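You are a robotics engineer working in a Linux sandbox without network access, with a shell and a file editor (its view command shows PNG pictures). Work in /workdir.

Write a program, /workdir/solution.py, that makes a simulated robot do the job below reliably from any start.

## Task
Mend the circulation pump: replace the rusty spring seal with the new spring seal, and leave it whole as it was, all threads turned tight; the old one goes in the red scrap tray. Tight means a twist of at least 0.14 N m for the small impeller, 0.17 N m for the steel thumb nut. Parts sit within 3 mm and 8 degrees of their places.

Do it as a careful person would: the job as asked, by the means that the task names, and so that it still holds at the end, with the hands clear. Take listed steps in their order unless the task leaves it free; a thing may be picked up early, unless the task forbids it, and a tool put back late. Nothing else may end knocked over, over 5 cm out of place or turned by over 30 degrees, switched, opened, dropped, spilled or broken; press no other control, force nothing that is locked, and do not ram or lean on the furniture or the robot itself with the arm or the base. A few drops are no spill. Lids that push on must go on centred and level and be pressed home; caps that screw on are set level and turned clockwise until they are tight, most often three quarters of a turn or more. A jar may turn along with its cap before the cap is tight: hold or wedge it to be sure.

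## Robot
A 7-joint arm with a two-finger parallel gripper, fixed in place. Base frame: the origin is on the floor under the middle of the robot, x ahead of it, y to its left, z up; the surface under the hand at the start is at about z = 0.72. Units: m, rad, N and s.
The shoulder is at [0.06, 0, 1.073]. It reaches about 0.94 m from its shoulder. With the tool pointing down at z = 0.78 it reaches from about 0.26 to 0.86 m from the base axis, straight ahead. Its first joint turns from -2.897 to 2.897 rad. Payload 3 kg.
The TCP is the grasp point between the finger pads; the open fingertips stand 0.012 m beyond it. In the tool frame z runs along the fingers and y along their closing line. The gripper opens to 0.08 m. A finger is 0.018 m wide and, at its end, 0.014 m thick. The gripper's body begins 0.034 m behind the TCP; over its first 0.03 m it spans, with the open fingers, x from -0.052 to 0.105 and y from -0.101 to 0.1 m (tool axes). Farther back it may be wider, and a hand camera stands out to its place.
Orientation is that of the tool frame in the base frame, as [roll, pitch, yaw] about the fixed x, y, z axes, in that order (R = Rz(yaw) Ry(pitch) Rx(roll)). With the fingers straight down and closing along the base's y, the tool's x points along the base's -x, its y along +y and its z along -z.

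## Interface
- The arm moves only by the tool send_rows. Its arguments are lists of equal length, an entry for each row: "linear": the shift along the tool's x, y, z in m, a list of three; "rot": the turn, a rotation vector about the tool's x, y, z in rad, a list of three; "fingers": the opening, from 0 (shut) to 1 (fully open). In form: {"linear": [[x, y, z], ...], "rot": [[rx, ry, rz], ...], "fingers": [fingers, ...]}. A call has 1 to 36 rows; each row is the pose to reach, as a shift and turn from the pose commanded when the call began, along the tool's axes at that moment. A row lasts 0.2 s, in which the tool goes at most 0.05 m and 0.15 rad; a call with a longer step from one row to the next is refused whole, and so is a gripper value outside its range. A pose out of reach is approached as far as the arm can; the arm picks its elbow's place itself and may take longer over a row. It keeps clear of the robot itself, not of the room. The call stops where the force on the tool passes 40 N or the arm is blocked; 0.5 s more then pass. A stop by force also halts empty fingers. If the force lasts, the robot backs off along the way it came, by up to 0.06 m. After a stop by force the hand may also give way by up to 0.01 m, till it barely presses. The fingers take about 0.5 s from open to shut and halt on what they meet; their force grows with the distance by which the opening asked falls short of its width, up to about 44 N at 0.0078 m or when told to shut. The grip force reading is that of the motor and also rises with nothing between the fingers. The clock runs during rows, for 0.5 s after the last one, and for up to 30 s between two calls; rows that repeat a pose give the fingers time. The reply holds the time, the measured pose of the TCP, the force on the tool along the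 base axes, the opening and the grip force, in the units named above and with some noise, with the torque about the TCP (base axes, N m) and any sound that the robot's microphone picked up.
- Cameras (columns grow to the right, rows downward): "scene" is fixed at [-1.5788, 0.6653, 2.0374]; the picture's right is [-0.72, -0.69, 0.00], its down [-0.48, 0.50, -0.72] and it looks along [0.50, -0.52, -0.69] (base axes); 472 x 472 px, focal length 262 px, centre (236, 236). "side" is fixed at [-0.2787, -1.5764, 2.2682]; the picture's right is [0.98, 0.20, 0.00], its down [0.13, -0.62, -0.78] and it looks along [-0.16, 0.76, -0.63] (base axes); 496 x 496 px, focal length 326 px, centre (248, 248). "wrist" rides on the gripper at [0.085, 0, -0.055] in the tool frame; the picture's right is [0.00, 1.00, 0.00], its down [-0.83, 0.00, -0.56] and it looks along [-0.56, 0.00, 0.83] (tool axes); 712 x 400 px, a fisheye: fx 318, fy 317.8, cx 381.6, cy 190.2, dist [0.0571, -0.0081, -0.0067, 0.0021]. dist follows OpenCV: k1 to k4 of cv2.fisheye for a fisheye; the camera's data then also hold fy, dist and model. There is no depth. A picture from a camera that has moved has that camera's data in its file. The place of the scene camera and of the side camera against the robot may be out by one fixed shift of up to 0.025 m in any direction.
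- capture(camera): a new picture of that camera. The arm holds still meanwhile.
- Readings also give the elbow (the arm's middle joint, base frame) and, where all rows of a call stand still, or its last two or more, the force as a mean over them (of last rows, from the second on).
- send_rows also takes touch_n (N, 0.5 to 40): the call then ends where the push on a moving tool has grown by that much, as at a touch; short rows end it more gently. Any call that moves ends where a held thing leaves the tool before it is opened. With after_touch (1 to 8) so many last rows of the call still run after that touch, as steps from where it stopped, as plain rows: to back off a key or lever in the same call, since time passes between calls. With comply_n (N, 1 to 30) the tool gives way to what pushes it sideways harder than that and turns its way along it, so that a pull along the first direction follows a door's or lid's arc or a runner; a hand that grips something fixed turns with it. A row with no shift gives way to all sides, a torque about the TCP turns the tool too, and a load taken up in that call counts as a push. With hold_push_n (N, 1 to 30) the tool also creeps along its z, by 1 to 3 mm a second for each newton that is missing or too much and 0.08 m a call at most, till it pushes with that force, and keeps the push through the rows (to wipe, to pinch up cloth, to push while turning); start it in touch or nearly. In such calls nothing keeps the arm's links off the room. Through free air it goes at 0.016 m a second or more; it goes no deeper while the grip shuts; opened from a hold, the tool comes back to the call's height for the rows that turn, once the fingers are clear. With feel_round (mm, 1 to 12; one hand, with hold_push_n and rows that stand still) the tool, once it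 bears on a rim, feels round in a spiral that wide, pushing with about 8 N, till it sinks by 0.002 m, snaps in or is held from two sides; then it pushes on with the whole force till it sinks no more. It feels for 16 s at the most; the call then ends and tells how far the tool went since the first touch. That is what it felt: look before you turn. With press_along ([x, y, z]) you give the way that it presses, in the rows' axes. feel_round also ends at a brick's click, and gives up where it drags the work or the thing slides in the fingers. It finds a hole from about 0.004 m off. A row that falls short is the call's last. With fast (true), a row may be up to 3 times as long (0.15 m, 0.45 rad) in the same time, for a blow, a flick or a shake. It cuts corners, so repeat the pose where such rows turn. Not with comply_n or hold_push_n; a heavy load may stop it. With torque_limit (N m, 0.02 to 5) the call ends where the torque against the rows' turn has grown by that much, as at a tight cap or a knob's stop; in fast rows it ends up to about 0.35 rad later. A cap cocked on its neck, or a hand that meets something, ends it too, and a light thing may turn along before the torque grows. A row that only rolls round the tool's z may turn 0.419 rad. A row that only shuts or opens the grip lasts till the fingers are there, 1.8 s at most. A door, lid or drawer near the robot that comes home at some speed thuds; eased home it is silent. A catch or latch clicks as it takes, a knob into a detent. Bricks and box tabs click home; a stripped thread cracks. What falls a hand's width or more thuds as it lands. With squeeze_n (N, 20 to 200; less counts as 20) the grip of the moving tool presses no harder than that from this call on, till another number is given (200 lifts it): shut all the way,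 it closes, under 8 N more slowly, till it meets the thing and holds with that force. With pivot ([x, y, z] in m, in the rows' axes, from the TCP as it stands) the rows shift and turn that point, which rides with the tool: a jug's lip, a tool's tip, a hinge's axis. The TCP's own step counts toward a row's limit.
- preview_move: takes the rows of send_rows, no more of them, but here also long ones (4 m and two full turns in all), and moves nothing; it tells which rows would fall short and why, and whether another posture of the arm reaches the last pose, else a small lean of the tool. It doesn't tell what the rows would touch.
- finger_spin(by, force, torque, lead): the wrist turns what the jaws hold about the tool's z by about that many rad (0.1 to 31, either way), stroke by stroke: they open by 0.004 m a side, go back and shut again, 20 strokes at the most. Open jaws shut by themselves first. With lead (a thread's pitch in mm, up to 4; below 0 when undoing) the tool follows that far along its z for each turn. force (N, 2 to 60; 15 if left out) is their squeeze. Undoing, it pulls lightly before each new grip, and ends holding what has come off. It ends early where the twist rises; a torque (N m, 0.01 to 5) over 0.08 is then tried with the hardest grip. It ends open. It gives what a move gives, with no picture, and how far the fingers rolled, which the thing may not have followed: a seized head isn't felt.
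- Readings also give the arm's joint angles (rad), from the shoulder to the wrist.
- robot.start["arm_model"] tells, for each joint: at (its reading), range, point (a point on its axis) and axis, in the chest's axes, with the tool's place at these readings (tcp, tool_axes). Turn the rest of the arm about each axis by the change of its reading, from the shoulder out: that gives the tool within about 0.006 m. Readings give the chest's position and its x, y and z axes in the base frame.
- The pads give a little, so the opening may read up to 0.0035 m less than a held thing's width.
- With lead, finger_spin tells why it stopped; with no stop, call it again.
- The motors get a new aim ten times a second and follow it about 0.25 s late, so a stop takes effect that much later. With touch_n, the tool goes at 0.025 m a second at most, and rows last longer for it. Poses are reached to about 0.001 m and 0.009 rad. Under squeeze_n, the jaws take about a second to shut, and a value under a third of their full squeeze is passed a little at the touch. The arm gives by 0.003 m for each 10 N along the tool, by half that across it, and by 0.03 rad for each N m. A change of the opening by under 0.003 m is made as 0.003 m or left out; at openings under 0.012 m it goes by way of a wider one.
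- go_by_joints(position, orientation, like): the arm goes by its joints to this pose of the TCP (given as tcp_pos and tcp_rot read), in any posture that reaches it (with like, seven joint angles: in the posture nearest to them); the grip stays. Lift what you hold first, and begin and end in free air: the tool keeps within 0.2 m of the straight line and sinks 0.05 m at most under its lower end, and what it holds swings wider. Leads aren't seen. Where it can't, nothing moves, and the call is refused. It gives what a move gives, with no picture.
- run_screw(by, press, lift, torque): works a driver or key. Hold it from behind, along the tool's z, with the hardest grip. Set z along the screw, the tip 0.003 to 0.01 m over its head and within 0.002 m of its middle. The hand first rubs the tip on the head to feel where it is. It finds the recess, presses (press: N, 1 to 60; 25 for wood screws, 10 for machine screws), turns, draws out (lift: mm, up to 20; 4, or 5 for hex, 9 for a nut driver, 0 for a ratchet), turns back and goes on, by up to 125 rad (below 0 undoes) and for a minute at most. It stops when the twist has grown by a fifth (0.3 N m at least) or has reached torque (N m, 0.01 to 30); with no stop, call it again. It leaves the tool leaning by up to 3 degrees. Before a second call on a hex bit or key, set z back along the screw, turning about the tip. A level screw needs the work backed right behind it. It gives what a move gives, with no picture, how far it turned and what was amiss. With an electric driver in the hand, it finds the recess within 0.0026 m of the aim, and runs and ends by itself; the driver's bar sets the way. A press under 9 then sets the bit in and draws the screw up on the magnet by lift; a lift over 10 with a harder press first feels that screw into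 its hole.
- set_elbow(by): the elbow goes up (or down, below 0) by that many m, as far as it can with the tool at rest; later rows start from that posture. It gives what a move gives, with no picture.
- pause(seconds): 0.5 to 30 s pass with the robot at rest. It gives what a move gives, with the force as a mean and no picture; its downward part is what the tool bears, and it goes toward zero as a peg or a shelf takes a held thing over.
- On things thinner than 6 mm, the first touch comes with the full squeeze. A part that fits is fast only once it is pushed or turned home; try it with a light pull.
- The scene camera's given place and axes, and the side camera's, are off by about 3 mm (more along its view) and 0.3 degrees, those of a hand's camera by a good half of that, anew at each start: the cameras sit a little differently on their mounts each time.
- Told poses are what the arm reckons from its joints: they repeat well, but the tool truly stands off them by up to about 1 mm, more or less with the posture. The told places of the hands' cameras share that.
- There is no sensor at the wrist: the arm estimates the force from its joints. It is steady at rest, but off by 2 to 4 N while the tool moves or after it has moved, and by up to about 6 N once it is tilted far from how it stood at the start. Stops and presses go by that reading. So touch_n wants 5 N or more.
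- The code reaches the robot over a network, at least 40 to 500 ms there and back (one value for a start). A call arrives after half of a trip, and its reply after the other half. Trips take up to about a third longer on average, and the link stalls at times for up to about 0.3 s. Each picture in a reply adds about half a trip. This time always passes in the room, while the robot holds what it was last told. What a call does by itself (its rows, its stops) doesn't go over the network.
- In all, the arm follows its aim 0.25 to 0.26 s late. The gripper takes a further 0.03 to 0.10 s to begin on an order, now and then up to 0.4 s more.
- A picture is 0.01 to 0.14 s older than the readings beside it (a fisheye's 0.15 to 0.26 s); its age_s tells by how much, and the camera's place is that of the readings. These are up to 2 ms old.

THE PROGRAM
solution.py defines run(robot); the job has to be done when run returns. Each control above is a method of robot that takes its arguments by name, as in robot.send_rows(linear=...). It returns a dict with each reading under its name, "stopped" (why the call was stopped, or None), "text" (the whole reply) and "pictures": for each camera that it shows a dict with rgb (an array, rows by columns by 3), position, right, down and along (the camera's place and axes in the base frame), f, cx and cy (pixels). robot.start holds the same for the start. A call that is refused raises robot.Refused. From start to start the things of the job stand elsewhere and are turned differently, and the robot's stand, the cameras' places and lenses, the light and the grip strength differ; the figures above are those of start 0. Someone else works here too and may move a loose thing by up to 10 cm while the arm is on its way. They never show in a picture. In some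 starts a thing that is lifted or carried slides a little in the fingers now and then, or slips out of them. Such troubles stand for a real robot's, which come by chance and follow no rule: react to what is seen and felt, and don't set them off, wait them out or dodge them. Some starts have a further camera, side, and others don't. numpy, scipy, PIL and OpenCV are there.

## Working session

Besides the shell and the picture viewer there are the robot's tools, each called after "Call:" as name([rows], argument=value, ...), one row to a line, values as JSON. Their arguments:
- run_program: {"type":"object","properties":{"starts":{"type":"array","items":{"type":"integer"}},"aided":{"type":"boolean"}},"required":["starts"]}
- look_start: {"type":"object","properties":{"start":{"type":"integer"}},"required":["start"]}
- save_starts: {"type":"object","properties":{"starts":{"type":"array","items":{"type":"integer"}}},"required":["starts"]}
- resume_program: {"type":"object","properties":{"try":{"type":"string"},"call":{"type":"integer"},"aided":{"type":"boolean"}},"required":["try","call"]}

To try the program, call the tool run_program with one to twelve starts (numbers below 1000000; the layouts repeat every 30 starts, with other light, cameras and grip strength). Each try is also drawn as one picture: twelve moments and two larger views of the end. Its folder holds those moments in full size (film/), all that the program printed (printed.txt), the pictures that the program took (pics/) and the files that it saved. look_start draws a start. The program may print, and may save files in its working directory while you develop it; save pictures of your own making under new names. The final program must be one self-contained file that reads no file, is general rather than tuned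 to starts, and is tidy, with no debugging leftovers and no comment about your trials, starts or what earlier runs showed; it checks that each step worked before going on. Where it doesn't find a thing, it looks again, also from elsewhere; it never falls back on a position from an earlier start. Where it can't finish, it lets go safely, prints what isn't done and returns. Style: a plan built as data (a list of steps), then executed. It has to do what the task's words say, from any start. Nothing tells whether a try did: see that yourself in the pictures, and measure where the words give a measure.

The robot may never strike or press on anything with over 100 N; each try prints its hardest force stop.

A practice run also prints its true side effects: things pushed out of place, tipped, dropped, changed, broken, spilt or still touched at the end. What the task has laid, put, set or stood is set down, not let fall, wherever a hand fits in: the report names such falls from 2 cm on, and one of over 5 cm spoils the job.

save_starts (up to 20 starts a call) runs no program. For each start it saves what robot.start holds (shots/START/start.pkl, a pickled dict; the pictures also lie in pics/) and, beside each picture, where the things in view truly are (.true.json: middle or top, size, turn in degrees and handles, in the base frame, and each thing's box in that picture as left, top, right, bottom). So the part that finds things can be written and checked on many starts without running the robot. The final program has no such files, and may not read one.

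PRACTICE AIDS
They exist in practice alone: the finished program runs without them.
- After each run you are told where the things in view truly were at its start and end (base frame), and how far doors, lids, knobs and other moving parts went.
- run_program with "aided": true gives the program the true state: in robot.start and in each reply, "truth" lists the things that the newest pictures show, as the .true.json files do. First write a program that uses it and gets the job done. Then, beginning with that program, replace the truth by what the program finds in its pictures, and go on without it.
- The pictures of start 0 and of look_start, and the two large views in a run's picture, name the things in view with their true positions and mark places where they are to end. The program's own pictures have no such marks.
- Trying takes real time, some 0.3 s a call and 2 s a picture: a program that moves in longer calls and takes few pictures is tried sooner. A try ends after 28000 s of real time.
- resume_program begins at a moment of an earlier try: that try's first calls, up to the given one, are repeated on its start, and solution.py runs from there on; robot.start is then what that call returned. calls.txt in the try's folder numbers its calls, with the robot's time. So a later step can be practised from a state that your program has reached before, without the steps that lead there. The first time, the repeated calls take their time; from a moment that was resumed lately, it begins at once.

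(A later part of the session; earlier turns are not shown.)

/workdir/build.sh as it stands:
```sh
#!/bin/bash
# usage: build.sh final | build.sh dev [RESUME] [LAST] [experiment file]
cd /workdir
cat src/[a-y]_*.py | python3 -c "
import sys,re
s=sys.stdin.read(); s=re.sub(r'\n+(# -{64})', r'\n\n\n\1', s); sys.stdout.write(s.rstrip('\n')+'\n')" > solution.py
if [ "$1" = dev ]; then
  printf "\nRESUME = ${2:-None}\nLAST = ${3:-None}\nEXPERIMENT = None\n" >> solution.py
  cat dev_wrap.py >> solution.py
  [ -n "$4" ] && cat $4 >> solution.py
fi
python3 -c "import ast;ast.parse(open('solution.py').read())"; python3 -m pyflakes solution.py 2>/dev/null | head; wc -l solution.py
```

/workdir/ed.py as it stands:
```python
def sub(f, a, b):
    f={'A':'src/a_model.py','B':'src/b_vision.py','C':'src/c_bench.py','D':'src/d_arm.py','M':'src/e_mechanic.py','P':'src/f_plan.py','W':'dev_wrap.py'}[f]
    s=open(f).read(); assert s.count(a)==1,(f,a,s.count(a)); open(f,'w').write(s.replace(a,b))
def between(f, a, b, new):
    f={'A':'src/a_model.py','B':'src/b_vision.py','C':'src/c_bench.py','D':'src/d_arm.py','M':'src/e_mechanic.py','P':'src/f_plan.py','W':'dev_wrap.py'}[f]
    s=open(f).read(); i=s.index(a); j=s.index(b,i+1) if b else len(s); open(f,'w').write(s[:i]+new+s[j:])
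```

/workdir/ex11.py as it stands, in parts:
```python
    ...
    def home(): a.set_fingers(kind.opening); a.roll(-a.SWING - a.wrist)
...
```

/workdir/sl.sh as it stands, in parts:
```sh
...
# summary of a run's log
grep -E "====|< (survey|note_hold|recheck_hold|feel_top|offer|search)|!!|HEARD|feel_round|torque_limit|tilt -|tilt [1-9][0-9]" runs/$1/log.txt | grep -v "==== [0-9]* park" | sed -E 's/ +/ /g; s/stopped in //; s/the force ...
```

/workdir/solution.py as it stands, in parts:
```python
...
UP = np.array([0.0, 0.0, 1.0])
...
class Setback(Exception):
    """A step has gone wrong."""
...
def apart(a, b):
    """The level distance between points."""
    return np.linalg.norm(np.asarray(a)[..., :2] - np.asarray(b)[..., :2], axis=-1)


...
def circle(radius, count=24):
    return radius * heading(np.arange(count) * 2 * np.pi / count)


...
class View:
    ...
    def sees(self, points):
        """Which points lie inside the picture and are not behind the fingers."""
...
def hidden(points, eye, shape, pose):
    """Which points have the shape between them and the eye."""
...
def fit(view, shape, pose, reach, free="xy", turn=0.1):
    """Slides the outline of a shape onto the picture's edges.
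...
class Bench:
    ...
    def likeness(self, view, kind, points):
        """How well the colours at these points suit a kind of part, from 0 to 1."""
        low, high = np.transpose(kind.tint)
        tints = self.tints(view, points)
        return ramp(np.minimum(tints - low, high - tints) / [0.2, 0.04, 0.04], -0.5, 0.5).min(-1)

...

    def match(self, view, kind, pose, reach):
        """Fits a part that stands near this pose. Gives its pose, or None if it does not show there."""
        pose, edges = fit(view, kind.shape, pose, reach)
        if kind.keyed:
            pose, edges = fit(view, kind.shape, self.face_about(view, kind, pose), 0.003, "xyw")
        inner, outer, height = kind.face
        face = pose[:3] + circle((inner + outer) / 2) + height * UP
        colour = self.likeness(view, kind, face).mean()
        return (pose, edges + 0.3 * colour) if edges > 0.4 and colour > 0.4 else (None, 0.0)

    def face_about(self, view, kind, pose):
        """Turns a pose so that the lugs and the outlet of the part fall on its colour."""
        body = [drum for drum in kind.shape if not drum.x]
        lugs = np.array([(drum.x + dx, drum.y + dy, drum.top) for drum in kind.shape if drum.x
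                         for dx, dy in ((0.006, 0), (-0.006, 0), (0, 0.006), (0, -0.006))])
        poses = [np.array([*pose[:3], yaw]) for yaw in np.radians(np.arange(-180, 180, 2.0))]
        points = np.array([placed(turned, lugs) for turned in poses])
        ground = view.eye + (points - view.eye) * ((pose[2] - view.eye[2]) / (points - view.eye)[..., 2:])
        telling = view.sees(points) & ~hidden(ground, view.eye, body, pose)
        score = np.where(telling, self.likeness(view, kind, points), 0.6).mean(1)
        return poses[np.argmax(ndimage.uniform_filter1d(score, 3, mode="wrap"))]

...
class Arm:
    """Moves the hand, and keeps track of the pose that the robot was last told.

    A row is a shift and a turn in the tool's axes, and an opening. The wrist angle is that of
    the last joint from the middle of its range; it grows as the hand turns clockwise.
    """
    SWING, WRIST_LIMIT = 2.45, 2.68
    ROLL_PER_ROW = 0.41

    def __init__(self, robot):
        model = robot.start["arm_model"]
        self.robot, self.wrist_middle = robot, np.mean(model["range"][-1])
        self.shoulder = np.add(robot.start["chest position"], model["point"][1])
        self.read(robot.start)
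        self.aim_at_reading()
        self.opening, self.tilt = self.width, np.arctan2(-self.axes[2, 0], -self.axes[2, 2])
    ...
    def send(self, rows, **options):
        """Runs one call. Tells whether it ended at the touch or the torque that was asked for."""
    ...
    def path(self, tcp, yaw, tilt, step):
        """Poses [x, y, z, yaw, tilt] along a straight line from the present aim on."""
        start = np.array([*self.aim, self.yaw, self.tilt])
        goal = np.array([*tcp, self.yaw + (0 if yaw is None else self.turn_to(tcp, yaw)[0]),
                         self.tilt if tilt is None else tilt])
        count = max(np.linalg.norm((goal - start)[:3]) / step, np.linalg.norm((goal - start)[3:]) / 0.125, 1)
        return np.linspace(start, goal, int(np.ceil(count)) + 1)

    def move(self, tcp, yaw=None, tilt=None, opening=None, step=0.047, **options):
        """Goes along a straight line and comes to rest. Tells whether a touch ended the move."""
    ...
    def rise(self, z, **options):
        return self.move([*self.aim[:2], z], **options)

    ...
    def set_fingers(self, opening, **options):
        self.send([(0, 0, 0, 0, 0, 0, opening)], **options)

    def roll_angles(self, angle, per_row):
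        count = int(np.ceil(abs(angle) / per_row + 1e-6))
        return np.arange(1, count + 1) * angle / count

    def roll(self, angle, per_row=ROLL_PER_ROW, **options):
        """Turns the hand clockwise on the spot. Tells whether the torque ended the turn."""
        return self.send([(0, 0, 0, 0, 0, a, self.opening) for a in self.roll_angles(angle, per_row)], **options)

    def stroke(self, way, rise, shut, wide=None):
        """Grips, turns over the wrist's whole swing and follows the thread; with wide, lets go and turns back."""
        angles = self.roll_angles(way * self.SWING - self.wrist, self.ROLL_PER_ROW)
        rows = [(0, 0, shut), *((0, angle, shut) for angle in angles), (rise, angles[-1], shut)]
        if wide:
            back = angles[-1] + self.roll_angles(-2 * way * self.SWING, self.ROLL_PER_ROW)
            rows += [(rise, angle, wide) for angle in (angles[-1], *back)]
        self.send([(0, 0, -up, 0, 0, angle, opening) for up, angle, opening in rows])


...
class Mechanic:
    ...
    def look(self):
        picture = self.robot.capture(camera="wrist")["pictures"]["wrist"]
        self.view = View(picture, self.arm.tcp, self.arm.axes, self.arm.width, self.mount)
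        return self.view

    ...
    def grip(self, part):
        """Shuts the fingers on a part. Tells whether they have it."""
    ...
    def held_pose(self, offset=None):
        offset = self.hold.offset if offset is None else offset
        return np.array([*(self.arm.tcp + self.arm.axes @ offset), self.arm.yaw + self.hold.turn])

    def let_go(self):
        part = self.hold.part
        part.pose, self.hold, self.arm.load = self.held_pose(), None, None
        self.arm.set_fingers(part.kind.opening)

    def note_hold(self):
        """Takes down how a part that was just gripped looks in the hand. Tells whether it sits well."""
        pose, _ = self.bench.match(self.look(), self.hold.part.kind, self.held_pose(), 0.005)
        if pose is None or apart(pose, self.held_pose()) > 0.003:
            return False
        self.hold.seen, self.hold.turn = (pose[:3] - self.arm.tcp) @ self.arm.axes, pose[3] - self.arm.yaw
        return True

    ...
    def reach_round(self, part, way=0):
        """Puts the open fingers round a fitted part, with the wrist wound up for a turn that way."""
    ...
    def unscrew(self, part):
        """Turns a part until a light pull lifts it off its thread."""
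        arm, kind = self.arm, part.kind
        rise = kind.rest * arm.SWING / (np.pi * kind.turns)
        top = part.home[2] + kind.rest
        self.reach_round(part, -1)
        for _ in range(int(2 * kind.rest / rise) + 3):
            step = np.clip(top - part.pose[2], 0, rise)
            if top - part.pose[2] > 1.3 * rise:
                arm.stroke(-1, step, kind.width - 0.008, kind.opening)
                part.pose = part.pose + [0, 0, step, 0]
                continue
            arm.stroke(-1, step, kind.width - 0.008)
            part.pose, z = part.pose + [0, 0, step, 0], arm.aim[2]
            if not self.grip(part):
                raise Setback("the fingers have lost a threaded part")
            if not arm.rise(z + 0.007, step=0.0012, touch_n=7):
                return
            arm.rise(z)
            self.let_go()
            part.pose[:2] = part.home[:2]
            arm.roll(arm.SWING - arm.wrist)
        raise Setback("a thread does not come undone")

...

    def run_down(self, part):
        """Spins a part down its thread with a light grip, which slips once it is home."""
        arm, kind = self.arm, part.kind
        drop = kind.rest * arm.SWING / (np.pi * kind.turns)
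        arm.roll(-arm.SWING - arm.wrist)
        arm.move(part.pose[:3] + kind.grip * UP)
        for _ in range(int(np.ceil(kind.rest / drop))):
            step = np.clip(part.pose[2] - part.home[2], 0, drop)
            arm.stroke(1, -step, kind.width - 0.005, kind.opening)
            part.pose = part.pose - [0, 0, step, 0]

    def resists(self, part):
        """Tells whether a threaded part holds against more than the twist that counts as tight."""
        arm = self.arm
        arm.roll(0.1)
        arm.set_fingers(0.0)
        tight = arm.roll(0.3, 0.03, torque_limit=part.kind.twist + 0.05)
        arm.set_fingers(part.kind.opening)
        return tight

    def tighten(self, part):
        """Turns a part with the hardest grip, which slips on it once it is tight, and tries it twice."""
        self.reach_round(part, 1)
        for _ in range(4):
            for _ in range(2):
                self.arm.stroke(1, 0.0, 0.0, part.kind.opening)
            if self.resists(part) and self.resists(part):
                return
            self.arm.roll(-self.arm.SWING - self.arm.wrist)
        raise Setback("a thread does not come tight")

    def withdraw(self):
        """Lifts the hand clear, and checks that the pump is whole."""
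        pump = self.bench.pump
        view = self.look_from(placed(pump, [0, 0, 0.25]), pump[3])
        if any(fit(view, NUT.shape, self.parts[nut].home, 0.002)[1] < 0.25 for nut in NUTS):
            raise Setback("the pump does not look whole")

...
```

```bash
cd /workdir && for f in runs/022_*/log.txt; do grep -B9 -A3 "feel_round" $f | grep -E "offer|recheck|feel_round|STOP" | sed -E 's/ +/ /g; s/stopped in //; s/the force on the tool changed.*/touch/' | cut -c1-170 | sed "s|^|${f:9:8} |"; done; grep -h "< offer" runs/022_*/log.txt | awk '{print $5}' | sort | uniq -c
```

```text
start18/  286 667.6 < recheck_hold True offset [0.3,0.0,12.3] seen [-0.5,-0.2,12.3] turn 124.0 est-true [-0.7,-0.3,0.8] tilt 0 yaw 124.0
start18/  291 675.9 . 16r d[-0.0,-0.0,22.0] rz0.00 f31 {'touch_n': 7.0} -> [555.3,384.8,841.9] w37.9 g41 F[0, -1, 2] Tz-0.08 J7 0.78 STOP row 12: touch
start18/  291 675.9 > recheck_hold wear ring
start18/  292 675.9 < recheck_hold True offset [0.3,0.0,11.6] seen [-0.5,-0.2,11.6] turn 124.0 est-true [0.1,-0.4,3.3] tilt 4 yaw 124.0
start18/  293 687.8 . 3r d[0.0,0.0,0.0] rz0.00 f31 {'hold_push_n': 8, 'feel_round': 4} -> [555.4,385.1,839.8] w37.9 g42 F[1, -1, 1] Tz-0.09 J7 0.79 STOP row 3: it sank and bears a
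start18/  294 689.4 . 5r d[-0.0,0.0,5.7] rz-0.00 f31 {'touch_n': 7.0} -> [555.4,385.0,839.8] w37.9 g41 F[1, 0, 1] Tz-0.13 J7 0.78 STOP row 4: touch
start18/  294 689.4 < offer True h [-0.5,-0.5,0.7]
start18/  295 690.8 . 6r d[-0.0,0.0,6.5] rz-0.00 f31 {'touch_n': 7.0} -> [555.3,385.0,839.8] w37.9 g41 F[2, 0, 0] Tz-0.11 J7 0.78 STOP row 3: touch
start18/  339 764.2 > recheck_hold left nut
start18/  340 764.2 < recheck_hold True offset [0.4,0.0,15.7] seen [0.1,-0.0,15.7] turn -3.0 est-true [0.0,-0.5,-0.4] tilt 0 yaw -119.0
start18/  342 769.5 . 16r d[-0.0,-0.0,21.7] rz-0.00 f17 {'touch_n': 7.0} -> [498.0,395.0,865.5] w23.8 g41 F[0, 0, 1] Tz-0.04 J7 -2.40 STOP row 13: touch
start18/  342 769.5 > recheck_hold left nut
start18/  343 769.5 < recheck_hold True offset [0.4,-0.0,15.9] seen [0.1,-0.0,15.9] turn -3.0 est-true [0.2,-0.6,-0.4] tilt 0 yaw -105.0
start18/  344 776.3 . 3r d[0.0,0.0,0.0] rz0.00 f17 {'hold_push_n': 8, 'feel_round': 4} -> [498.1,394.7,862.2] w23.8 g41 F[0, -1, 2] Tz0.05 J7 -2.38 STOP row 3: it sank and bears a
start18/  345 777.7 . 4r d[-0.0,0.0,3.9] rz-0.00 f17 {'touch_n': 7.0} -> [498.1,394.7,862.2] w23.8 g42 F[-1, -2, 3] Tz-0.01 J7 -2.38 STOP row 3: touch
start18/  345 777.7 < offer True h [-0.3,-0.3,5.2]
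start18/  377 868.4 > recheck_hold right nut
start18/  378 868.4 < recheck_hold True offset [-0.1,0.0,16.5] seen [0.0,0.3,16.5] turn 106.6 est-true [-0.2,0.4,0.4] tilt 0 yaw -37.0
start18/  380 872.9 . 16r d[0.0,0.0,22.0] rz0.00 f17 {'touch_n': 7.0} -> [565.8,328.3,866.9] w23.8 g41 F[-1, 0, 0] Tz-0.03 J7 -2.44 STOP row 12: touch
start18/  380 872.9 > recheck_hold right nut
start18/  381 872.9 < recheck_hold True offset [-0.1,0.0,16.5] seen [0.0,0.3,16.5] turn 106.6 est-true [-0.2,0.2,0.4] tilt 0 yaw -40.0
start18/  382 879.3 . 3r d[0.0,0.0,0.0] rz0.00 f17 {'hold_push_n': 8, 'feel_round': 4} -> [565.3,328.2,864.1] w23.8 g41 F[1, 0, 1] Tz-0.06 J7 -2.43 STOP row 3: it sank and bears a
start18/  383 880.9 . 5r d[-0.0,-0.0,5.2] rz0.00 f17 {'touch_n': 7.0} -> [565.4,328.2,864.1] w23.8 g41 F[0, 0, 1] Tz-0.06 J7 -2.43 STOP row 4: touch
start18/  383 880.9 < offer True h [-0.3,-0.1,6.5]
start2/l  255 646.5 > recheck_hold wear ring
start2/l  256 646.5 < recheck_hold True offset [0.1,0.0,12.6] seen [-0.7,-0.1,12.6] turn -134.8 est-true [-0.6,0.6,2.2] tilt 0 yaw -135.0
start2/l  259 652.7 . 16r d[0.0,0.0,22.0] rz-0.00 f31 {'touch_n': 7.0} -> [626.3,456.6,851.8] w37.9 g35 F[0, 0, 3] Tz-0.19 J7 0.76 STOP row 8: touch
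start2/l  259 652.7 > recheck_hold wear ring
start2/l  260 652.7 < recheck_hold True offset [0.1,0.0,12.4] seen [-0.7,-0.1,12.4] turn -134.8 est-true [-0.7,0.6,3.4] tilt 3 yaw -135.0
start2/l  261 658.3 . 3r d[0.0,0.0,0.0] rz0.00 f31 {'hold_push_n': 8, 'feel_round': 4} -> [625.4,455.4,842.2] w37.9 g36 F[1, -1, 3] Tz-0.21 J7 0.76 STOP row 3: it sank and bears a
start2/l  262 660.2 . 6r d[0.0,0.0,6.1] rz0.00 f31 {'touch_n': 7.0} -> [625.6,455.7,842.1] w37.9 g36 F[0, 0, 3] Tz-0.19 J7 0.76 STOP row 5: touch
start2/l  262 660.2 < offer True h [-0.6,-1.0,1.0]
start2/l  263 662.0 . 6r d[0.0,0.0,6.8] rz0.00 f31 {'touch_n': 7.0} -> [625.8,455.8,842.0] w37.9 g36 F[0, 0, 2] Tz-0.21 J7 0.76 STOP row 4: touch
start2/l  343 849.9 > recheck_hold right nut
start2/l  344 849.9 < recheck_hold True offset [-0.2,-0.0,15.7] seen [-0.0,-0.2,15.7] turn 110.0 est-true [0.2,-0.1,1.1] tilt 0 yaw 12.0
start2/l  346 855.3 . 16r d[0.0,0.0,22.0] rz0.00 f17 {'touch_n': 7.0} -> [636.1,399.4,867.2] w24.0 g36 F[0, -2, 1] Tz-0.12 J7 -2.46 STOP row 12: touch
start2/l  346 855.3 > recheck_hold right nut
start2/l  347 855.3 < recheck_hold True offset [-0.2,-0.0,15.9] seen [-0.0,-0.2,15.9] turn 110.0 est-true [0.0,0.3,1.3] tilt 0 yaw 8.0
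start2/l  348 862.0 . 3r d[0.0,0.0,0.0] rz0.00 f17 {'hold_push_n': 8, 'feel_round': 4} -> [636.4,398.8,864.2] w24.0 g36 F[0, -1, 2] Tz-0.13 J7 -2.46 STOP row 3: it sank and bears 
start2/l  349 863.9 . 5r d[-0.0,0.0,4.7] rz-0.00 f17 {'touch_n': 7.0} -> [636.4,398.8,864.2] w24.0 g37 F[0, 0, 3] Tz-0.18 J7 -2.46 STOP row 4: touch
start2/l  349 863.9 < offer True h [0.0,-0.8,6.0]
start2/l  381 961.8 > recheck_hold rear nut
start2/l  382 961.8 < recheck_hold True offset [-0.2,-0.0,15.1] seen [-0.4,-0.4,15.1] turn 119.0 est-true [0.1,-0.1,1.7] tilt 1 yaw 22.0
start2/l  385 968.6 . 16r d[0.0,-0.0,22.2] rz-0.00 f17 {'touch_n': 7.0} -> [667.6,497.7,866.8] w24.0 g37 F[0, -1, 3] Tz-0.19 J7 -2.45 STOP row 13: touch
start2/l  385 968.6 > recheck_hold rear nut
start2/l  386 968.6 < recheck_hold True offset [-0.2,-0.0,15.0] seen [-0.4,-0.4,15.0] turn 119.0 est-true [0.6,-0.5,1.8] tilt 0 yaw 16.0
start2/l  387 975.2 . 3r d[0.0,0.0,0.0] rz0.00 f17 {'hold_push_n': 8, 'feel_round': 4} -> [667.4,497.1,863.1] w24.0 g36 F[1, -1, 4] Tz-0.12 J7 -2.46 STOP row 3: it sank and bears 
start2/l  388 977.0 . 5r d[0.0,0.0,4.5] rz0.00 f17 {'touch_n': 7.0} -> [667.4,497.1,863.1] w24.0 g36 F[1, 0, 3] Tz-0.13 J7 -2.46 STOP row 5: touch
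start2/l  388 977.0 < offer True h [0.2,-0.8,5.8]
start20/  353 729.9 < recheck_hold True offset [-0.1,0.0,16.2] seen [-0.8,0.1,16.2] turn -170.4 est-true [-0.4,-1.1,0.0] tilt 0 yaw 32.0
start20/  357 736.3 . 16r d[-0.0,0.0,21.9] rz-0.00 f17 {'touch_n': 7.0} -> [635.4,257.6,866.3] w23.5 g42 F[-3, -3, 1] Tz0.00 J7 -2.44 STOP row 14: touch
start20/  357 736.3 > recheck_hold right nut
start20/  358 736.3 < recheck_hold True offset [-0.1,0.0,16.0] seen [-0.8,0.1,16.0] turn -170.4 est-true [-0.7,-0.5,0.3] tilt 1 yaw 30.0
start20/  359 742.3 . 3r d[0.0,0.0,0.0] rz0.00 f17 {'hold_push_n': 8, 'feel_round': 4} -> [635.2,257.2,862.9] w23.5 g42 F[-1, -2, 1] Tz0.05 J7 -2.43 STOP row 3: it sank and bears 
start20/  360 743.5 . 4r d[-0.1,-0.0,4.3] rz0.00 f17 {'touch_n': 7.0} -> [635.3,257.2,862.9] w23.5 g42 F[0, -2, 3] Tz0.04 J7 -2.43 STOP row 3: touch
start20/  360 743.5 < offer True h [0.0,-0.8,5.6]
start26/  326 681.4 < recheck_hold True offset [0.3,-0.0,15.6] seen [-0.8,0.7,15.6] turn -51.1 est-true [0.3,0.3,0.3] tilt 1 yaw -147.0
start26/  330 688.0 . 16r d[0.0,-0.0,21.4] rz0.00 f17 {'touch_n': 7.0} -> [533.4,218.7,865.5] w23.8 g34 F[0, 1, 0] Tz0.11 J7 -2.40 STOP row 13: touch
start26/  330 688.0 > recheck_hold left nut
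start26/  331 688.0 < recheck_hold True offset [0.3,0.0,15.0] seen [-0.8,0.7,15.0] turn -51.1 est-true [0.6,0.9,0.5] tilt 0 yaw -141.0
start26/  332 693.2 . 3r d[0.0,0.0,0.0] rz0.00 f17 {'hold_push_n': 8, 'feel_round': 4} -> [533.7,219.3,863.1] w23.8 g33 F[-2, -2, 1] Tz0.03 J7 -2.40 STOP row 3: it sank and bears 
start26/  333 694.3 . 5r d[0.0,-0.0,5.6] rz-0.00 f17 {'touch_n': 7.0} -> [533.8,219.2,863.1] w23.8 g34 F[-3, -2, 3] Tz0.06 J7 -2.40 STOP row 2: touch
start26/  333 694.3 < offer True h [1.3,0.6,6.9]
start6/l  260 590.3 > recheck_hold wear ring
start6/l  261 590.3 < recheck_hold True offset [0.3,0.0,14.9] seen [-1.6,-0.9,14.9] turn -134.1 est-true [-0.6,-0.8,0.2] tilt 0 yaw -74.0
start6/l  264 595.2 . 16r d[-0.0,0.0,22.0] rz0.00 f31 {'touch_n': 7.0} -> [555.7,314.8,851.6] w37.8 g41 F[-2, 0, -1] Tz-0.05 J7 0.65 STOP row 9: touch
start6/l  264 595.2 > recheck_hold wear ring
start6/l  265 595.2 < recheck_hold True offset [0.3,0.0,14.7] seen [-1.6,-0.9,14.7] turn -134.1 est-true [-0.5,-0.4,1.9] tilt 3 yaw -74.0
start6/l  266 598.0 . 3r d[0.0,0.0,0.0] rz0.00 f31 {'hold_push_n': 8, 'feel_round': 4} -> [555.0,314.5,841.9] w37.4 g40 F[-1, 0, -1] Tz-0.16 J7 0.66 STOP row 3: it sank and bears 
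start6/l  267 599.5 . 5r d[0.0,-0.0,4.6] rz-0.00 f31 {'touch_n': 7.0} -> [555.0,314.5,841.9] w37.4 g40 F[-1, 0, 0] Tz-0.10 J7 0.66 STOP row 4: touch
start6/l  267 599.5 < offer True h [-0.2,-0.3,-0.4]
start6/l  268 600.9 . 5r d[0.0,-0.0,5.4] rz-0.00 f31 {'touch_n': 7.0} -> [555.0,314.5,841.9] w37.4 g40 F[-2, 0, -1] Tz-0.06 J7 0.66 STOP row 4: touch
start6/l  344 760.8 > recheck_hold right nut
start6/l  345 760.8 < recheck_hold True offset [-0.4,-0.0,16.4] seen [-1.2,0.0,16.4] turn 142.5 est-true [-0.4,-0.3,-0.5] tilt 0 yaw 48.0
start6/l  348 766.7 . 16r d[-0.0,0.0,22.3] rz-0.00 f17 {'touch_n': 7.0} -> [565.7,257.7,866.4] w23.7 g42 F[-1, 0, -4] Tz-0.03 J7 -2.45 STOP row 13: touch
start6/l  348 766.7 > recheck_hold right nut
start6/l  349 766.7 < recheck_hold True offset [-0.4,-0.0,16.8] seen [-1.2,0.0,16.8] turn 142.5 est-true [-0.5,-0.6,-0.4] tilt 0 yaw 38.0
start6/l  350 773.2 . 3r d[0.0,0.0,0.0] rz0.00 f17 {'hold_push_n': 8, 'feel_round': 4} -> [565.1,257.1,862.8] w23.7 g42 F[-1, 2, -3] Tz-0.10 J7 -2.45 STOP row 3: it sank and bears
start6/l  351 774.8 . 4r d[-0.0,0.0,3.5] rz-0.00 f17 {'touch_n': 7.0} -> [565.4,257.1,862.7] w23.7 g43 F[-2, 2, -2] Tz-0.15 J7 -2.44 STOP row 4: touch
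start6/l  351 774.8 < offer True h [-0.0,-0.7,4.7]
      2 False
     78 True
```

```bash
cd /workdir && cp -r src src_022 && cat > /tmp/e.py <<'E'
import sys; sys.path.insert(0,'/workdir')
from ed import *
between('C','    def match(self','    def face_about','''    def align(self, view, kind, pose, reach):
        """Fits the outline of a part that stands near this pose. Gives its pose and how well it matches."""
        pose, edges = fit(view, kind.shape, pose, reach)
        if kind.keyed:
            pose, edges = fit(view, kind.shape, self.face_about(view, kind, pose), 0.003, "xyw")
        return pose, edges

    def match(self, view, kind, pose, reach):
        """Gives the pose of a part that shows near this pose by its outline and its colour, and a score."""
        pose, edges = self.align(view, kind, pose, reach)
        inner, outer, height = kind.face
        face = pose[:3] + circle((inner + outer) / 2) + height * UP
        shown = view.sees(face) & ~hidden(face + 0.001 * UP, view.eye, kind.shape, pose)
        colour = self.likeness(view, kind, face)[shown].sum() / max(shown.sum(), 1)
        return (pose, edges + 0.3 * colour) if edges > 0.4 and colour > 0.4 else (None, 0.0)

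''')
sub('M','''        pose, _ = self.bench.match(self.look(), self.hold.part.kind, self.held_pose(), 0.005)
        if pose is None or apart(pose, self.held_pose()) > 0.003:''','''        pose, match = self.bench.align(self.look(), self.hold.part.kind, self.held_pose(), 0.005)
        if match < 0.35 or apart(pose, self.held_pose()) > 0.003:''')
between('D','    def stroke(self',None,'''    def stroke(self, way, rise, shut, per_row=ROLL_PER_ROW):
        """Grips, turns to the end of the wrist's swing and follows the thread."""
        angles = self.roll_angles(way * self.SWING - self.wrist, per_row)
        self.send([*((0, 0, 0, 0, 0, angle, shut) for angle in (0, *angles)), (0, 0, -rise, 0, 0, angles[-1], shut)])

    def wind_up(self, way, wide):
        """Opens the fingers and turns back to where a stroke that way begins."""
        angles = self.roll_angles(-way * self.SWING - self.wrist, self.ROLL_PER_ROW)
        self.send([(0, 0, 0, 0, 0, angle, wide) for angle in (0, *angles)])
''')
between('M','            step = np.clip(top - part.pose[2], 0, rise)','        raise Setback("a thread does not come undone")','''            left = top - part.pose[2]
            arm.stroke(-1, np.clip(left, 0, rise), kind.width - 0.008)
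            part.pose, z = part.pose + [0, 0, np.clip(left, 0, rise), 0], arm.aim[2]
            if left < 1.3 * rise:
                if not self.grip(part):
                    raise Setback("the fingers have lost a threaded part")
                if not arm.rise(z + 0.007, step=0.0012, touch_n=7):
                    return
                arm.rise(z)
                self.let_go()
                part.pose[:2] = part.home[:2]
            arm.wind_up(-1, kind.opening)
''')
between('M','    def run_down(self','    def withdraw','''    def run_down(self, part):
        """Spins a part down its thread with a light grip, which slips once it is home."""
        arm, kind = self.arm, part.kind
        drop = kind.rest * arm.SWING / (np.pi * kind.turns)
        arm.wind_up(1, kind.opening)
        arm.move(part.pose[:3] + kind.grip * UP)
        for left in range(int(np.ceil(kind.rest / drop)), 0, -1):
            step = np.clip(part.pose[2] - part.home[2], 0, drop)
            arm.stroke(1, -step, kind.width - 0.005, arm.ROLL_PER_ROW if left > 2 else arm.SLIDING_ROLL)
            part.pose = part.pose - [0, 0, step, 0]
            arm.wind_up(1, kind.opening)

    def resists(self, part):
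        """Tells whether a threaded part holds against more than the twist that counts as tight."""
        arm = self.arm
        arm.set_fingers(part.kind.opening)
        arm.roll(0.1)
        arm.set_fingers(0.0)
        return arm.roll(0.3, 0.03, torque_limit=part.kind.twist + 0.03)

    def tighten(self, part):
        """Turns a part with the hardest grip, which slips on it once it is tight, and tries it twice."""
        arm = self.arm
        self.reach_round(part, 1)
        for _ in range(5):
            arm.set_fingers(0.0)
            arm.roll(3.0, 0.12)
            tight = self.resists(part) and self.resists(part)
            arm.wind_up(1, part.kind.opening)
            if tight:
                return
        raise Setback("a thread does not come tight")

''')
sub('D','    ROLL_PER_ROW = 0.41','    ROLL_PER_ROW, SLIDING_ROLL = 0.41, 0.16')
E
python3 /tmp/e.py && ./build.sh dev && grep -n "stroke\|wind_up" solution.py
```

```text
1406 solution.py
740:    def stroke(self, way, rise, shut, per_row=ROLL_PER_ROW):
745:    def wind_up(self, way, wide):
746:        """Opens the fingers and turns back to where a stroke that way begins."""
1065:            arm.stroke(-1, np.clip(left, 0, rise), kind.width - 0.008)
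1075:            arm.wind_up(-1, kind.opening)
1188:                arm.stroke(1, -0.0007, arm.opening)
1205:        arm.wind_up(1, kind.opening)
1209:            arm.stroke(1, -step, kind.width - 0.005, arm.ROLL_PER_ROW if left > 2 else arm.SLIDING_ROLL)
1211:            arm.wind_up(1, kind.opening)
1229:            arm.wind_up(1, part.kind.opening)
```

Call:
run_program(starts=[23,30,33,35,37,38,39,41,42,43,46,47], aided=true)

```text
start 23: the program ran to its end; ended at 1073 s after 536 calls; force stops 0; side effects: none; picture: runs/023_start23/film.png
truly, at the start (base frame, m): new spring seal middle [0.193, 0.602, 0.728], turned -154.0 degrees; small pump housing middle [0.517, 0.418, 0.828], turned -45.0 degrees; small impeller middle [0.52, 0.421, 0.823], turned -45.0 degrees; steel thumb nut middle [0.561, 0.462, 0.847], turned -45.0 degrees; steel thumb nut middle [0.463, 0.431, 0.847], turned -45.0 degrees; steel thumb nut middle [0.53, 0.364, 0.847], turned -45.0 degrees; red scrap tray top [0.329, 0.636, 0.724], turned -105.0 degrees
truly, at the end (base frame, m): new spring seal middle [0.52, 0.421, 0.799], turned -154.0 degrees; wear ring middle [0.52, 0.421, 0.832], turned 137.0 degrees; small pump housing middle [0.518, 0.418, 0.828], turned -45.0 degrees; small impeller middle [0.52, 0.421, 0.823], turned -72.0 degrees; steel thumb nut middle [0.561, 0.462, 0.847], turned 134.0 degrees; steel thumb nut middle [0.463, 0.431, 0.847], turned -21.0 degrees; steel thumb nut middle [0.53, 0.364, 0.847], turned 128.0 degrees; rusty spring seal middle [0.33, 0.637, 0.732], turned -105.0 degrees; red scrap tray top [0.329, 0.636, 0.724], turned -105.0 degrees; red scrap tray middle [0.329, 0.636, 0.735], turned -105.0 degrees;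 pump leaflet middle [0.499, 0.818, 0.853], turned -43.0 degrees
done, 1073 s, cpu 19

start 30: the program ran to its end; ended at 1284 s after 543 calls; force stops 0; side effects: none; picture: runs/023_start30/film.png
truly, at the start (base frame, m): new spring seal middle [0.347, 0.446, 0.728], turned 7.0 degrees; small pump housing middle [0.553, 0.241, 0.828], turned -45.0 degrees; small impeller middle [0.555, 0.244, 0.823], turned -45.0 degrees; steel thumb nut middle [0.596, 0.285, 0.847], turned -45.0 degrees; steel thumb nut middle [0.498, 0.254, 0.847], turned -45.0 degrees; steel thumb nut middle [0.565, 0.187, 0.847], turned -45.0 degrees; red scrap tray top [0.265, 0.503, 0.724], turned 46.0 degrees; pump leaflet middle [0.63, 0.465, 0.853], turned -49.0 degrees
truly, at the end (base frame, m): wear ring middle [0.555, 0.244, 0.832], turned 131.0 degrees; small pump housing middle [0.552, 0.242, 0.828], turned -45.0 degrees; small impeller middle [0.555, 0.244, 0.823], turned -142.0 degrees; steel thumb nut middle [0.596, 0.285, 0.847], turned 117.0 degrees; steel thumb nut middle [0.498, 0.254, 0.847], turned 0.0 degrees; steel thumb nut middle [0.565, 0.187, 0.847], turned 163.0 degrees; rusty spring seal middle [0.266, 0.503, 0.732], turned 15.0 degrees; red scrap tray top [0.265, 0.503, 0.724], turned 45.0 degrees; pump leaflet middle [0.63, 0.465, 0.853], turned -49.0 degrees
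done, 1283 s, cpu 22

start 33: the program ran to its end; ended at 1169 s after 540 calls; force stops 0; side effects: none; picture: runs/023_start33/film.png
truly, at the start (base frame, m): new spring seal middle [0.538, 0.588, 0.728], turned -74.0 degrees; small pump housing middle [0.588, 0.418, 0.828], turned -45.0 degrees; steel thumb nut middle [0.632, 0.462, 0.847], turned -45.0 degrees; steel thumb nut middle [0.533, 0.431, 0.847], turned -45.0 degrees; steel thumb nut middle [0.601, 0.363, 0.847], turned -45.0 degrees; red scrap tray top [0.317, 0.677, 0.724], turned -77.0 degrees
truly, at the end (base frame, m): wear ring middle [0.591, 0.421, 0.832], turned -43.0 degrees; small pump housing middle [0.588, 0.418, 0.828], turned -46.0 degrees; small impeller middle [0.591, 0.421, 0.823], turned 4.0 degrees; steel thumb nut middle [0.632, 0.462, 0.847], turned 136.0 degrees; steel thumb nut middle [0.533, 0.431, 0.847], turned -54.0 degrees; steel thumb nut middle [0.601, 0.363, 0.847], turned 97.0 degrees; rusty spring seal middle [0.317, 0.677, 0.732], turned -45.0 degrees; red scrap tray top [0.317, 0.677, 0.724], turned -77.0 degrees; pump leaflet middle [0.668, 0.689, 0.853], turned -36.0 degrees; red scrap tray middle [0.317, 0.677, 0.735], turned -77.0 degrees
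done, 1169 s, cpu 18

start 35: the program ran to its end; ended at 1406 s after 752 calls; force stops 0; side effects: none; picture: runs/023_start35/film.png
truly, at the start (base frame, m): new spring seal middle [0.513, 0.387, 0.728], turned -92.0 degrees; small pump housing middle [0.623, 0.241, 0.828], turned -45.0 degrees; steel thumb nut middle [0.667, 0.285, 0.847], turned -45.0 degrees; steel thumb nut middle [0.569, 0.254, 0.847], turned -45.0 degrees; red scrap tray top [0.409, 0.496, 0.724], turned 94.0 degrees; red scrap tray middle [0.409, 0.496, 0.735], turned 94.0 degrees
truly, at the end (base frame, m): small pump housing middle [0.623, 0.241, 0.828], turned -45.0 degrees; steel thumb nut middle [0.453, 0.362, 0.733], turned 166.0 degrees; steel thumb nut middle [0.569, 0.254, 0.847], turned -63.0 degrees; steel thumb nut middle [0.636, 0.187, 0.847], turned 67.0 degrees; rusty spring seal middle [0.409, 0.497, 0.732], turned -45.0 degrees; red scrap tray top [0.409, 0.496, 0.724], turned 94.0 degrees; red scrap tray middle [0.409, 0.496, 0.735], turned 94.0 degrees; pump leaflet middle [0.641, 0.608, 0.853], turned -47.0 degrees
park rear nut: the part has left the fingers
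put on rear nut: a loose part cannot be gripped
put on rear nut: a loose part cannot be gripped
put on rear nut: a loose part cannot be gripped
put on rear nut: a loose part cannot be gripped
put on rear nut: there is no room for the hand
Not done from 22 put on rear nut

start 37: the program ran to its end; ended at 1110 s after 537 calls; force stops 0; side effects: none; picture: runs/023_start37/film.png
truly, at the start (base frame, m): new spring seal middle [0.623, 0.509, 0.728], turned -28.0 degrees; small pump housing middle [0.623, 0.312, 0.828], turned -45.0 degrees; steel thumb nut middle [0.667, 0.356, 0.847], turned -45.0 degrees; steel thumb nut middle [0.569, 0.325, 0.847], turned -45.0 degrees; steel thumb nut middle [0.636, 0.258, 0.847], turned -45.0 degrees; red scrap tray top [0.482, 0.412, 0.724], turned -15.0 degrees; red scrap tray middle [0.482, 0.412, 0.735], turned -15.0 degrees
truly, at the end (base frame, m): wear ring middle [0.626, 0.314, 0.832], turned 140.0 degrees; small pump housing middle [0.624, 0.313, 0.828], turned -45.0 degrees; small impeller middle [0.626, 0.315, 0.823], turned -4.0 degrees; steel thumb nut middle [0.667, 0.356, 0.847], turned 126.0 degrees; steel thumb nut middle [0.569, 0.325, 0.847], turned -74.0 degrees; steel thumb nut middle [0.636, 0.258, 0.847], turned 143.0 degrees; rusty spring seal middle [0.481, 0.413, 0.732], turned -45.0 degrees; red scrap tray top [0.482, 0.413, 0.724], turned -15.0 degrees; red scrap tray middle [0.482, 0.413, 0.735], turned -15.0 degrees; pump leaflet middle [0.684, 0.644, 0.853], turned -43.0 degrees
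done, 1110 s, cpu 17

start 38: the program ran to its end; ended at 1267 s after 643 calls; force stops 0; side effects: none; picture: runs/023_start38/film.png
truly, at the start (base frame, m): new spring seal middle [0.517, 0.608, 0.728], turned 128.0 degrees; small pump housing middle [0.588, 0.418, 0.828], turned -45.0 degrees; steel thumb nut middle [0.631, 0.462, 0.847], turned -45.0 degrees; steel thumb nut middle [0.533, 0.431, 0.847], turned -45.0 degrees; steel thumb nut middle [0.601, 0.364, 0.847], turned -45.0 degrees; red scrap tray top [0.412, 0.528, 0.724], turned 101.0 degrees; red scrap tray middle [0.412, 0.528, 0.735], turned 101.0 degrees
truly, at the end (base frame, m): wear ring middle [0.591, 0.421, 0.832], turned -60.0 degrees; small pump housing middle [0.589, 0.419, 0.828], turned -45.0 degrees; small impeller middle [0.59, 0.421, 0.823], turned -114.0 degrees; steel thumb nut middle [0.631, 0.462, 0.847], turned -18.0 degrees; steel thumb nut middle [0.533, 0.431, 0.847], turned 95.0 degrees; steel thumb nut middle [0.601, 0.364, 0.847], turned -177.0 degrees; rusty spring seal middle [0.412, 0.527, 0.732], turned -45.0 degrees; red scrap tray top [0.412, 0.528, 0.724], turned 101.0 degrees; red scrap tray middle [0.412, 0.528, 0.735], turned 101.0 degrees; pump leaflet middle [0.663, 0.693, 0.853], turned -35.0 degrees
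park right nut: the part has left the fingers
put on left nut: a loose part cannot be gripped
done, 1266 s, cpu 27

start 39: the program ran to its end; ended at 1183 s after 534 calls; force stops 0; side effects: none; picture: runs/023_start39/film.png
truly, at the start (base frame, m): new spring seal middle [0.502, 0.605, 0.728], turned 160.0 degrees; small pump housing middle [0.588, 0.418, 0.828], turned -45.0 degrees; small impeller middle [0.59, 0.421, 0.823], turned -45.0 degrees; steel thumb nut middle [0.631, 0.462, 0.847], turned -45.0 degrees; steel thumb nut middle [0.533, 0.431, 0.847], turned -45.0 degrees; steel thumb nut middle [0.601, 0.364, 0.847], turned -45.0 degrees; red scrap tray top [0.391, 0.675, 0.724], turned 88.0 degrees
truly, at the end (base frame, m): new spring seal middle [0.591, 0.421, 0.799], turned 135.0 degrees; wear ring middle [0.59, 0.421, 0.832], turned 138.0 degrees; small pump housing middle [0.589, 0.419, 0.828], turned -45.0 degrees; small impeller middle [0.59, 0.421, 0.823], turned 19.0 degrees; steel thumb nut middle [0.631, 0.462, 0.847], turned 151.0 degrees; steel thumb nut middle [0.533, 0.431, 0.847], turned -105.0 degrees; steel thumb nut middle [0.601, 0.364, 0.847], turned 123.0 degrees; rusty spring seal middle [0.391, 0.675, 0.732], turned -52.0 degrees; red scrap tray top [0.391, 0.676, 0.724], turned 88.0 degrees; red scrap tray middle [0.391, 0.676, 0.735], turned 88.0 degrees; pump leaflet middle [0.571, 0.796, 0.853], turned -45.0 degrees
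done, 1182 s, cpu 19

start 41: the program ran to its end; ended at 1168 s after 542 calls; force stops 0; side effects: none; picture: runs/023_start41/film.png
truly, at the start (base frame, m): new spring seal middle [0.368, 0.42, 0.728], turned -12.0 degrees; small pump housing middle [0.553, 0.383, 0.828], turned -45.0 degrees; steel thumb nut middle [0.596, 0.426, 0.847], turned -45.0 degrees; steel thumb nut middle [0.498, 0.395, 0.847], turned -45.0 degrees; steel thumb nut middle [0.565, 0.328, 0.847], turned -45.0 degrees; red scrap tray top [0.393, 0.615, 0.724], turned -40.0 degrees
truly, at the end (base frame, m): wear ring middle [0.555, 0.386, 0.832], turned 133.0 degrees; small pump housing middle [0.553, 0.383, 0.828], turned -45.0 degrees; small impeller middle [0.555, 0.385, 0.823], turned 9.0 degrees; steel thumb nut middle [0.596, 0.426, 0.847], turned 111.0 degrees; steel thumb nut middle [0.498, 0.395, 0.847], turned -49.0 degrees; steel thumb nut middle [0.565, 0.328, 0.847], turned 137.0 degrees; rusty spring seal middle [0.393, 0.616, 0.732], turned -46.0 degrees; red scrap tray top [0.394, 0.616, 0.724], turned -40.0 degrees; pump leaflet middle [0.618, 0.701, 0.853], turned -45.0 degrees; red scrap tray middle [0.394, 0.616, 0.735], turned -40.0 degrees
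done, 1167 s, cpu 18

start 42: the program ran to its end; ended at 1195 s after 535 calls; force stops 0; side effects: none; picture: runs/023_start42/film.png
truly, at the start (base frame, m): new spring seal middle [0.609, 0.498, 0.728], turned 111.0 degrees; small pump housing middle [0.623, 0.312, 0.828], turned -45.0 degrees; steel thumb nut middle [0.667, 0.356, 0.847], turned -45.0 degrees; steel thumb nut middle [0.569, 0.325, 0.847], turned -45.0 degrees; steel thumb nut middle [0.636, 0.258, 0.847], turned -45.0 degrees; red scrap tray top [0.476, 0.579, 0.724], turned 9.0 degrees
truly, at the end (base frame, m): wear ring middle [0.626, 0.315, 0.832], turned 146.0 degrees; small pump housing middle [0.623, 0.313, 0.828], turned -45.0 degrees; small impeller middle [0.626, 0.315, 0.823], turned -13.0 degrees; steel thumb nut middle [0.667, 0.356, 0.847], turned 131.0 degrees; steel thumb nut middle [0.569, 0.325, 0.847], turned -137.0 degrees; steel thumb nut middle [0.636, 0.258, 0.847], turned 123.0 degrees; rusty spring seal middle [0.476, 0.581, 0.732], turned -30.0 degrees; red scrap tray top [0.476, 0.58, 0.724], turned 8.0 degrees; red scrap tray middle [0.476, 0.58, 0.735], turned 8.0 degrees; pump leaflet middle [0.649, 0.683, 0.853], turned -44.0 degrees
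done, 1194 s, cpu 18

start 43: the program ran to its end; ended at 1081 s after 549 calls; force stops 0; side effects: none; picture: runs/023_start43/film.png
truly, at the start (base frame, m): new spring seal middle [0.606, 0.527, 0.728], turned 63.0 degrees; small pump housing middle [0.623, 0.383, 0.828], turned -45.0 degrees; steel thumb nut middle [0.667, 0.426, 0.847], turned -45.0 degrees; steel thumb nut middle [0.569, 0.395, 0.847], turned -45.0 degrees; steel thumb nut middle [0.636, 0.328, 0.847], turned -45.0 degrees; red scrap tray top [0.482, 0.621, 0.724], turned -90.0 degrees
truly, at the end (base frame, m): wear ring middle [0.626, 0.385, 0.832], turned 134.0 degrees; small pump housing middle [0.624, 0.383, 0.828], turned -45.0 degrees; small impeller middle [0.626, 0.385, 0.823], turned 9.0 degrees; steel thumb nut middle [0.667, 0.426, 0.847], turned 144.0 degrees; steel thumb nut middle [0.569, 0.395, 0.847], turned -84.0 degrees; steel thumb nut middle [0.636, 0.328, 0.847], turned 126.0 degrees; rusty spring seal middle [0.483, 0.62, 0.732], turned -60.0 degrees; red scrap tray top [0.482, 0.621, 0.724], turned -90.0 degrees; red scrap tray middle [0.482, 0.621, 0.735], turned -90.0 degrees; pump leaflet middle [0.653, 0.758, 0.853], turned -45.0 degrees
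done, 1081 s, cpu 18

start 46: the program ran to its end; ended at 1222 s after 558 calls; force stops 0; side effects: none; picture: runs/023_start46/film.png
truly, at the start (base frame, m): new spring seal middle [0.475, 0.538, 0.728], turned 49.0 degrees; small pump housing middle [0.659, 0.418, 0.828], turned -45.0 degrees; steel thumb nut middle [0.702, 0.462, 0.847], turned -45.0 degrees; steel thumb nut middle [0.604, 0.431, 0.847], turned -45.0 degrees; steel thumb nut middle [0.671, 0.363, 0.847], turned -45.0 degrees; red scrap tray top [0.371, 0.653, 0.724], turned 91.0 degrees
truly, at the end (base frame, m): wear ring middle [0.662, 0.421, 0.832], turned 136.0 degrees; small pump housing middle [0.659, 0.419, 0.828], turned -45.0 degrees; small impeller middle [0.661, 0.421, 0.823], turned -52.0 degrees; steel thumb nut middle [0.702, 0.462, 0.847], turned 104.0 degrees; steel thumb nut middle [0.604, 0.431, 0.847], turned -83.0 degrees; steel thumb nut middle [0.671, 0.363, 0.847], turned 137.0 degrees; rusty spring seal middle [0.372, 0.654, 0.732], turned -60.0 degrees; red scrap tray top [0.371, 0.653, 0.724], turned 91.0 degrees; pump leaflet middle [0.692, 0.773, 0.853], turned -45.0 degrees; red scrap tray middle [0.371, 0.653, 0.735], turned 91.0 degrees
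done, 1221 s, cpu 21

start 47: the program ran to its end; ended at 1061 s after 526 calls; force stops 0; side effects: none; picture: runs/023_start47/film.png
truly, at the start (base frame, m): new spring seal middle [0.551, 0.473, 0.728], turned 119.0 degrees; small pump housing middle [0.588, 0.277, 0.828], turned -45.0 degrees; steel thumb nut middle [0.632, 0.32, 0.847], turned -45.0 degrees; steel thumb nut middle [0.533, 0.289, 0.847], turned -45.0 degrees; steel thumb nut middle [0.601, 0.222, 0.847], turned -45.0 degrees; red scrap tray top [0.354, 0.539, 0.724], turned -107.0 degrees
truly, at the end (base frame, m): wear ring middle [0.59, 0.279, 0.832], turned -133.0 degrees; small pump housing middle [0.588, 0.277, 0.828], turned -45.0 degrees; small impeller middle [0.59, 0.279, 0.823], turned -102.0 degrees; steel thumb nut middle [0.632, 0.32, 0.847], turned 106.0 degrees; steel thumb nut middle [0.533, 0.289, 0.847], turned -47.0 degrees; steel thumb nut middle [0.601, 0.222, 0.847], turned 95.0 degrees; rusty spring seal middle [0.356, 0.539, 0.732], turned -75.0 degrees; red scrap tray top [0.354, 0.54, 0.724], turned -107.0 degrees; pump leaflet middle [0.612, 0.637, 0.853], turned -46.0 degrees; red scrap tray middle [0.354, 0.54, 0.735], turned -107.0 degrees
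done, 1061 s, cpu 18
```

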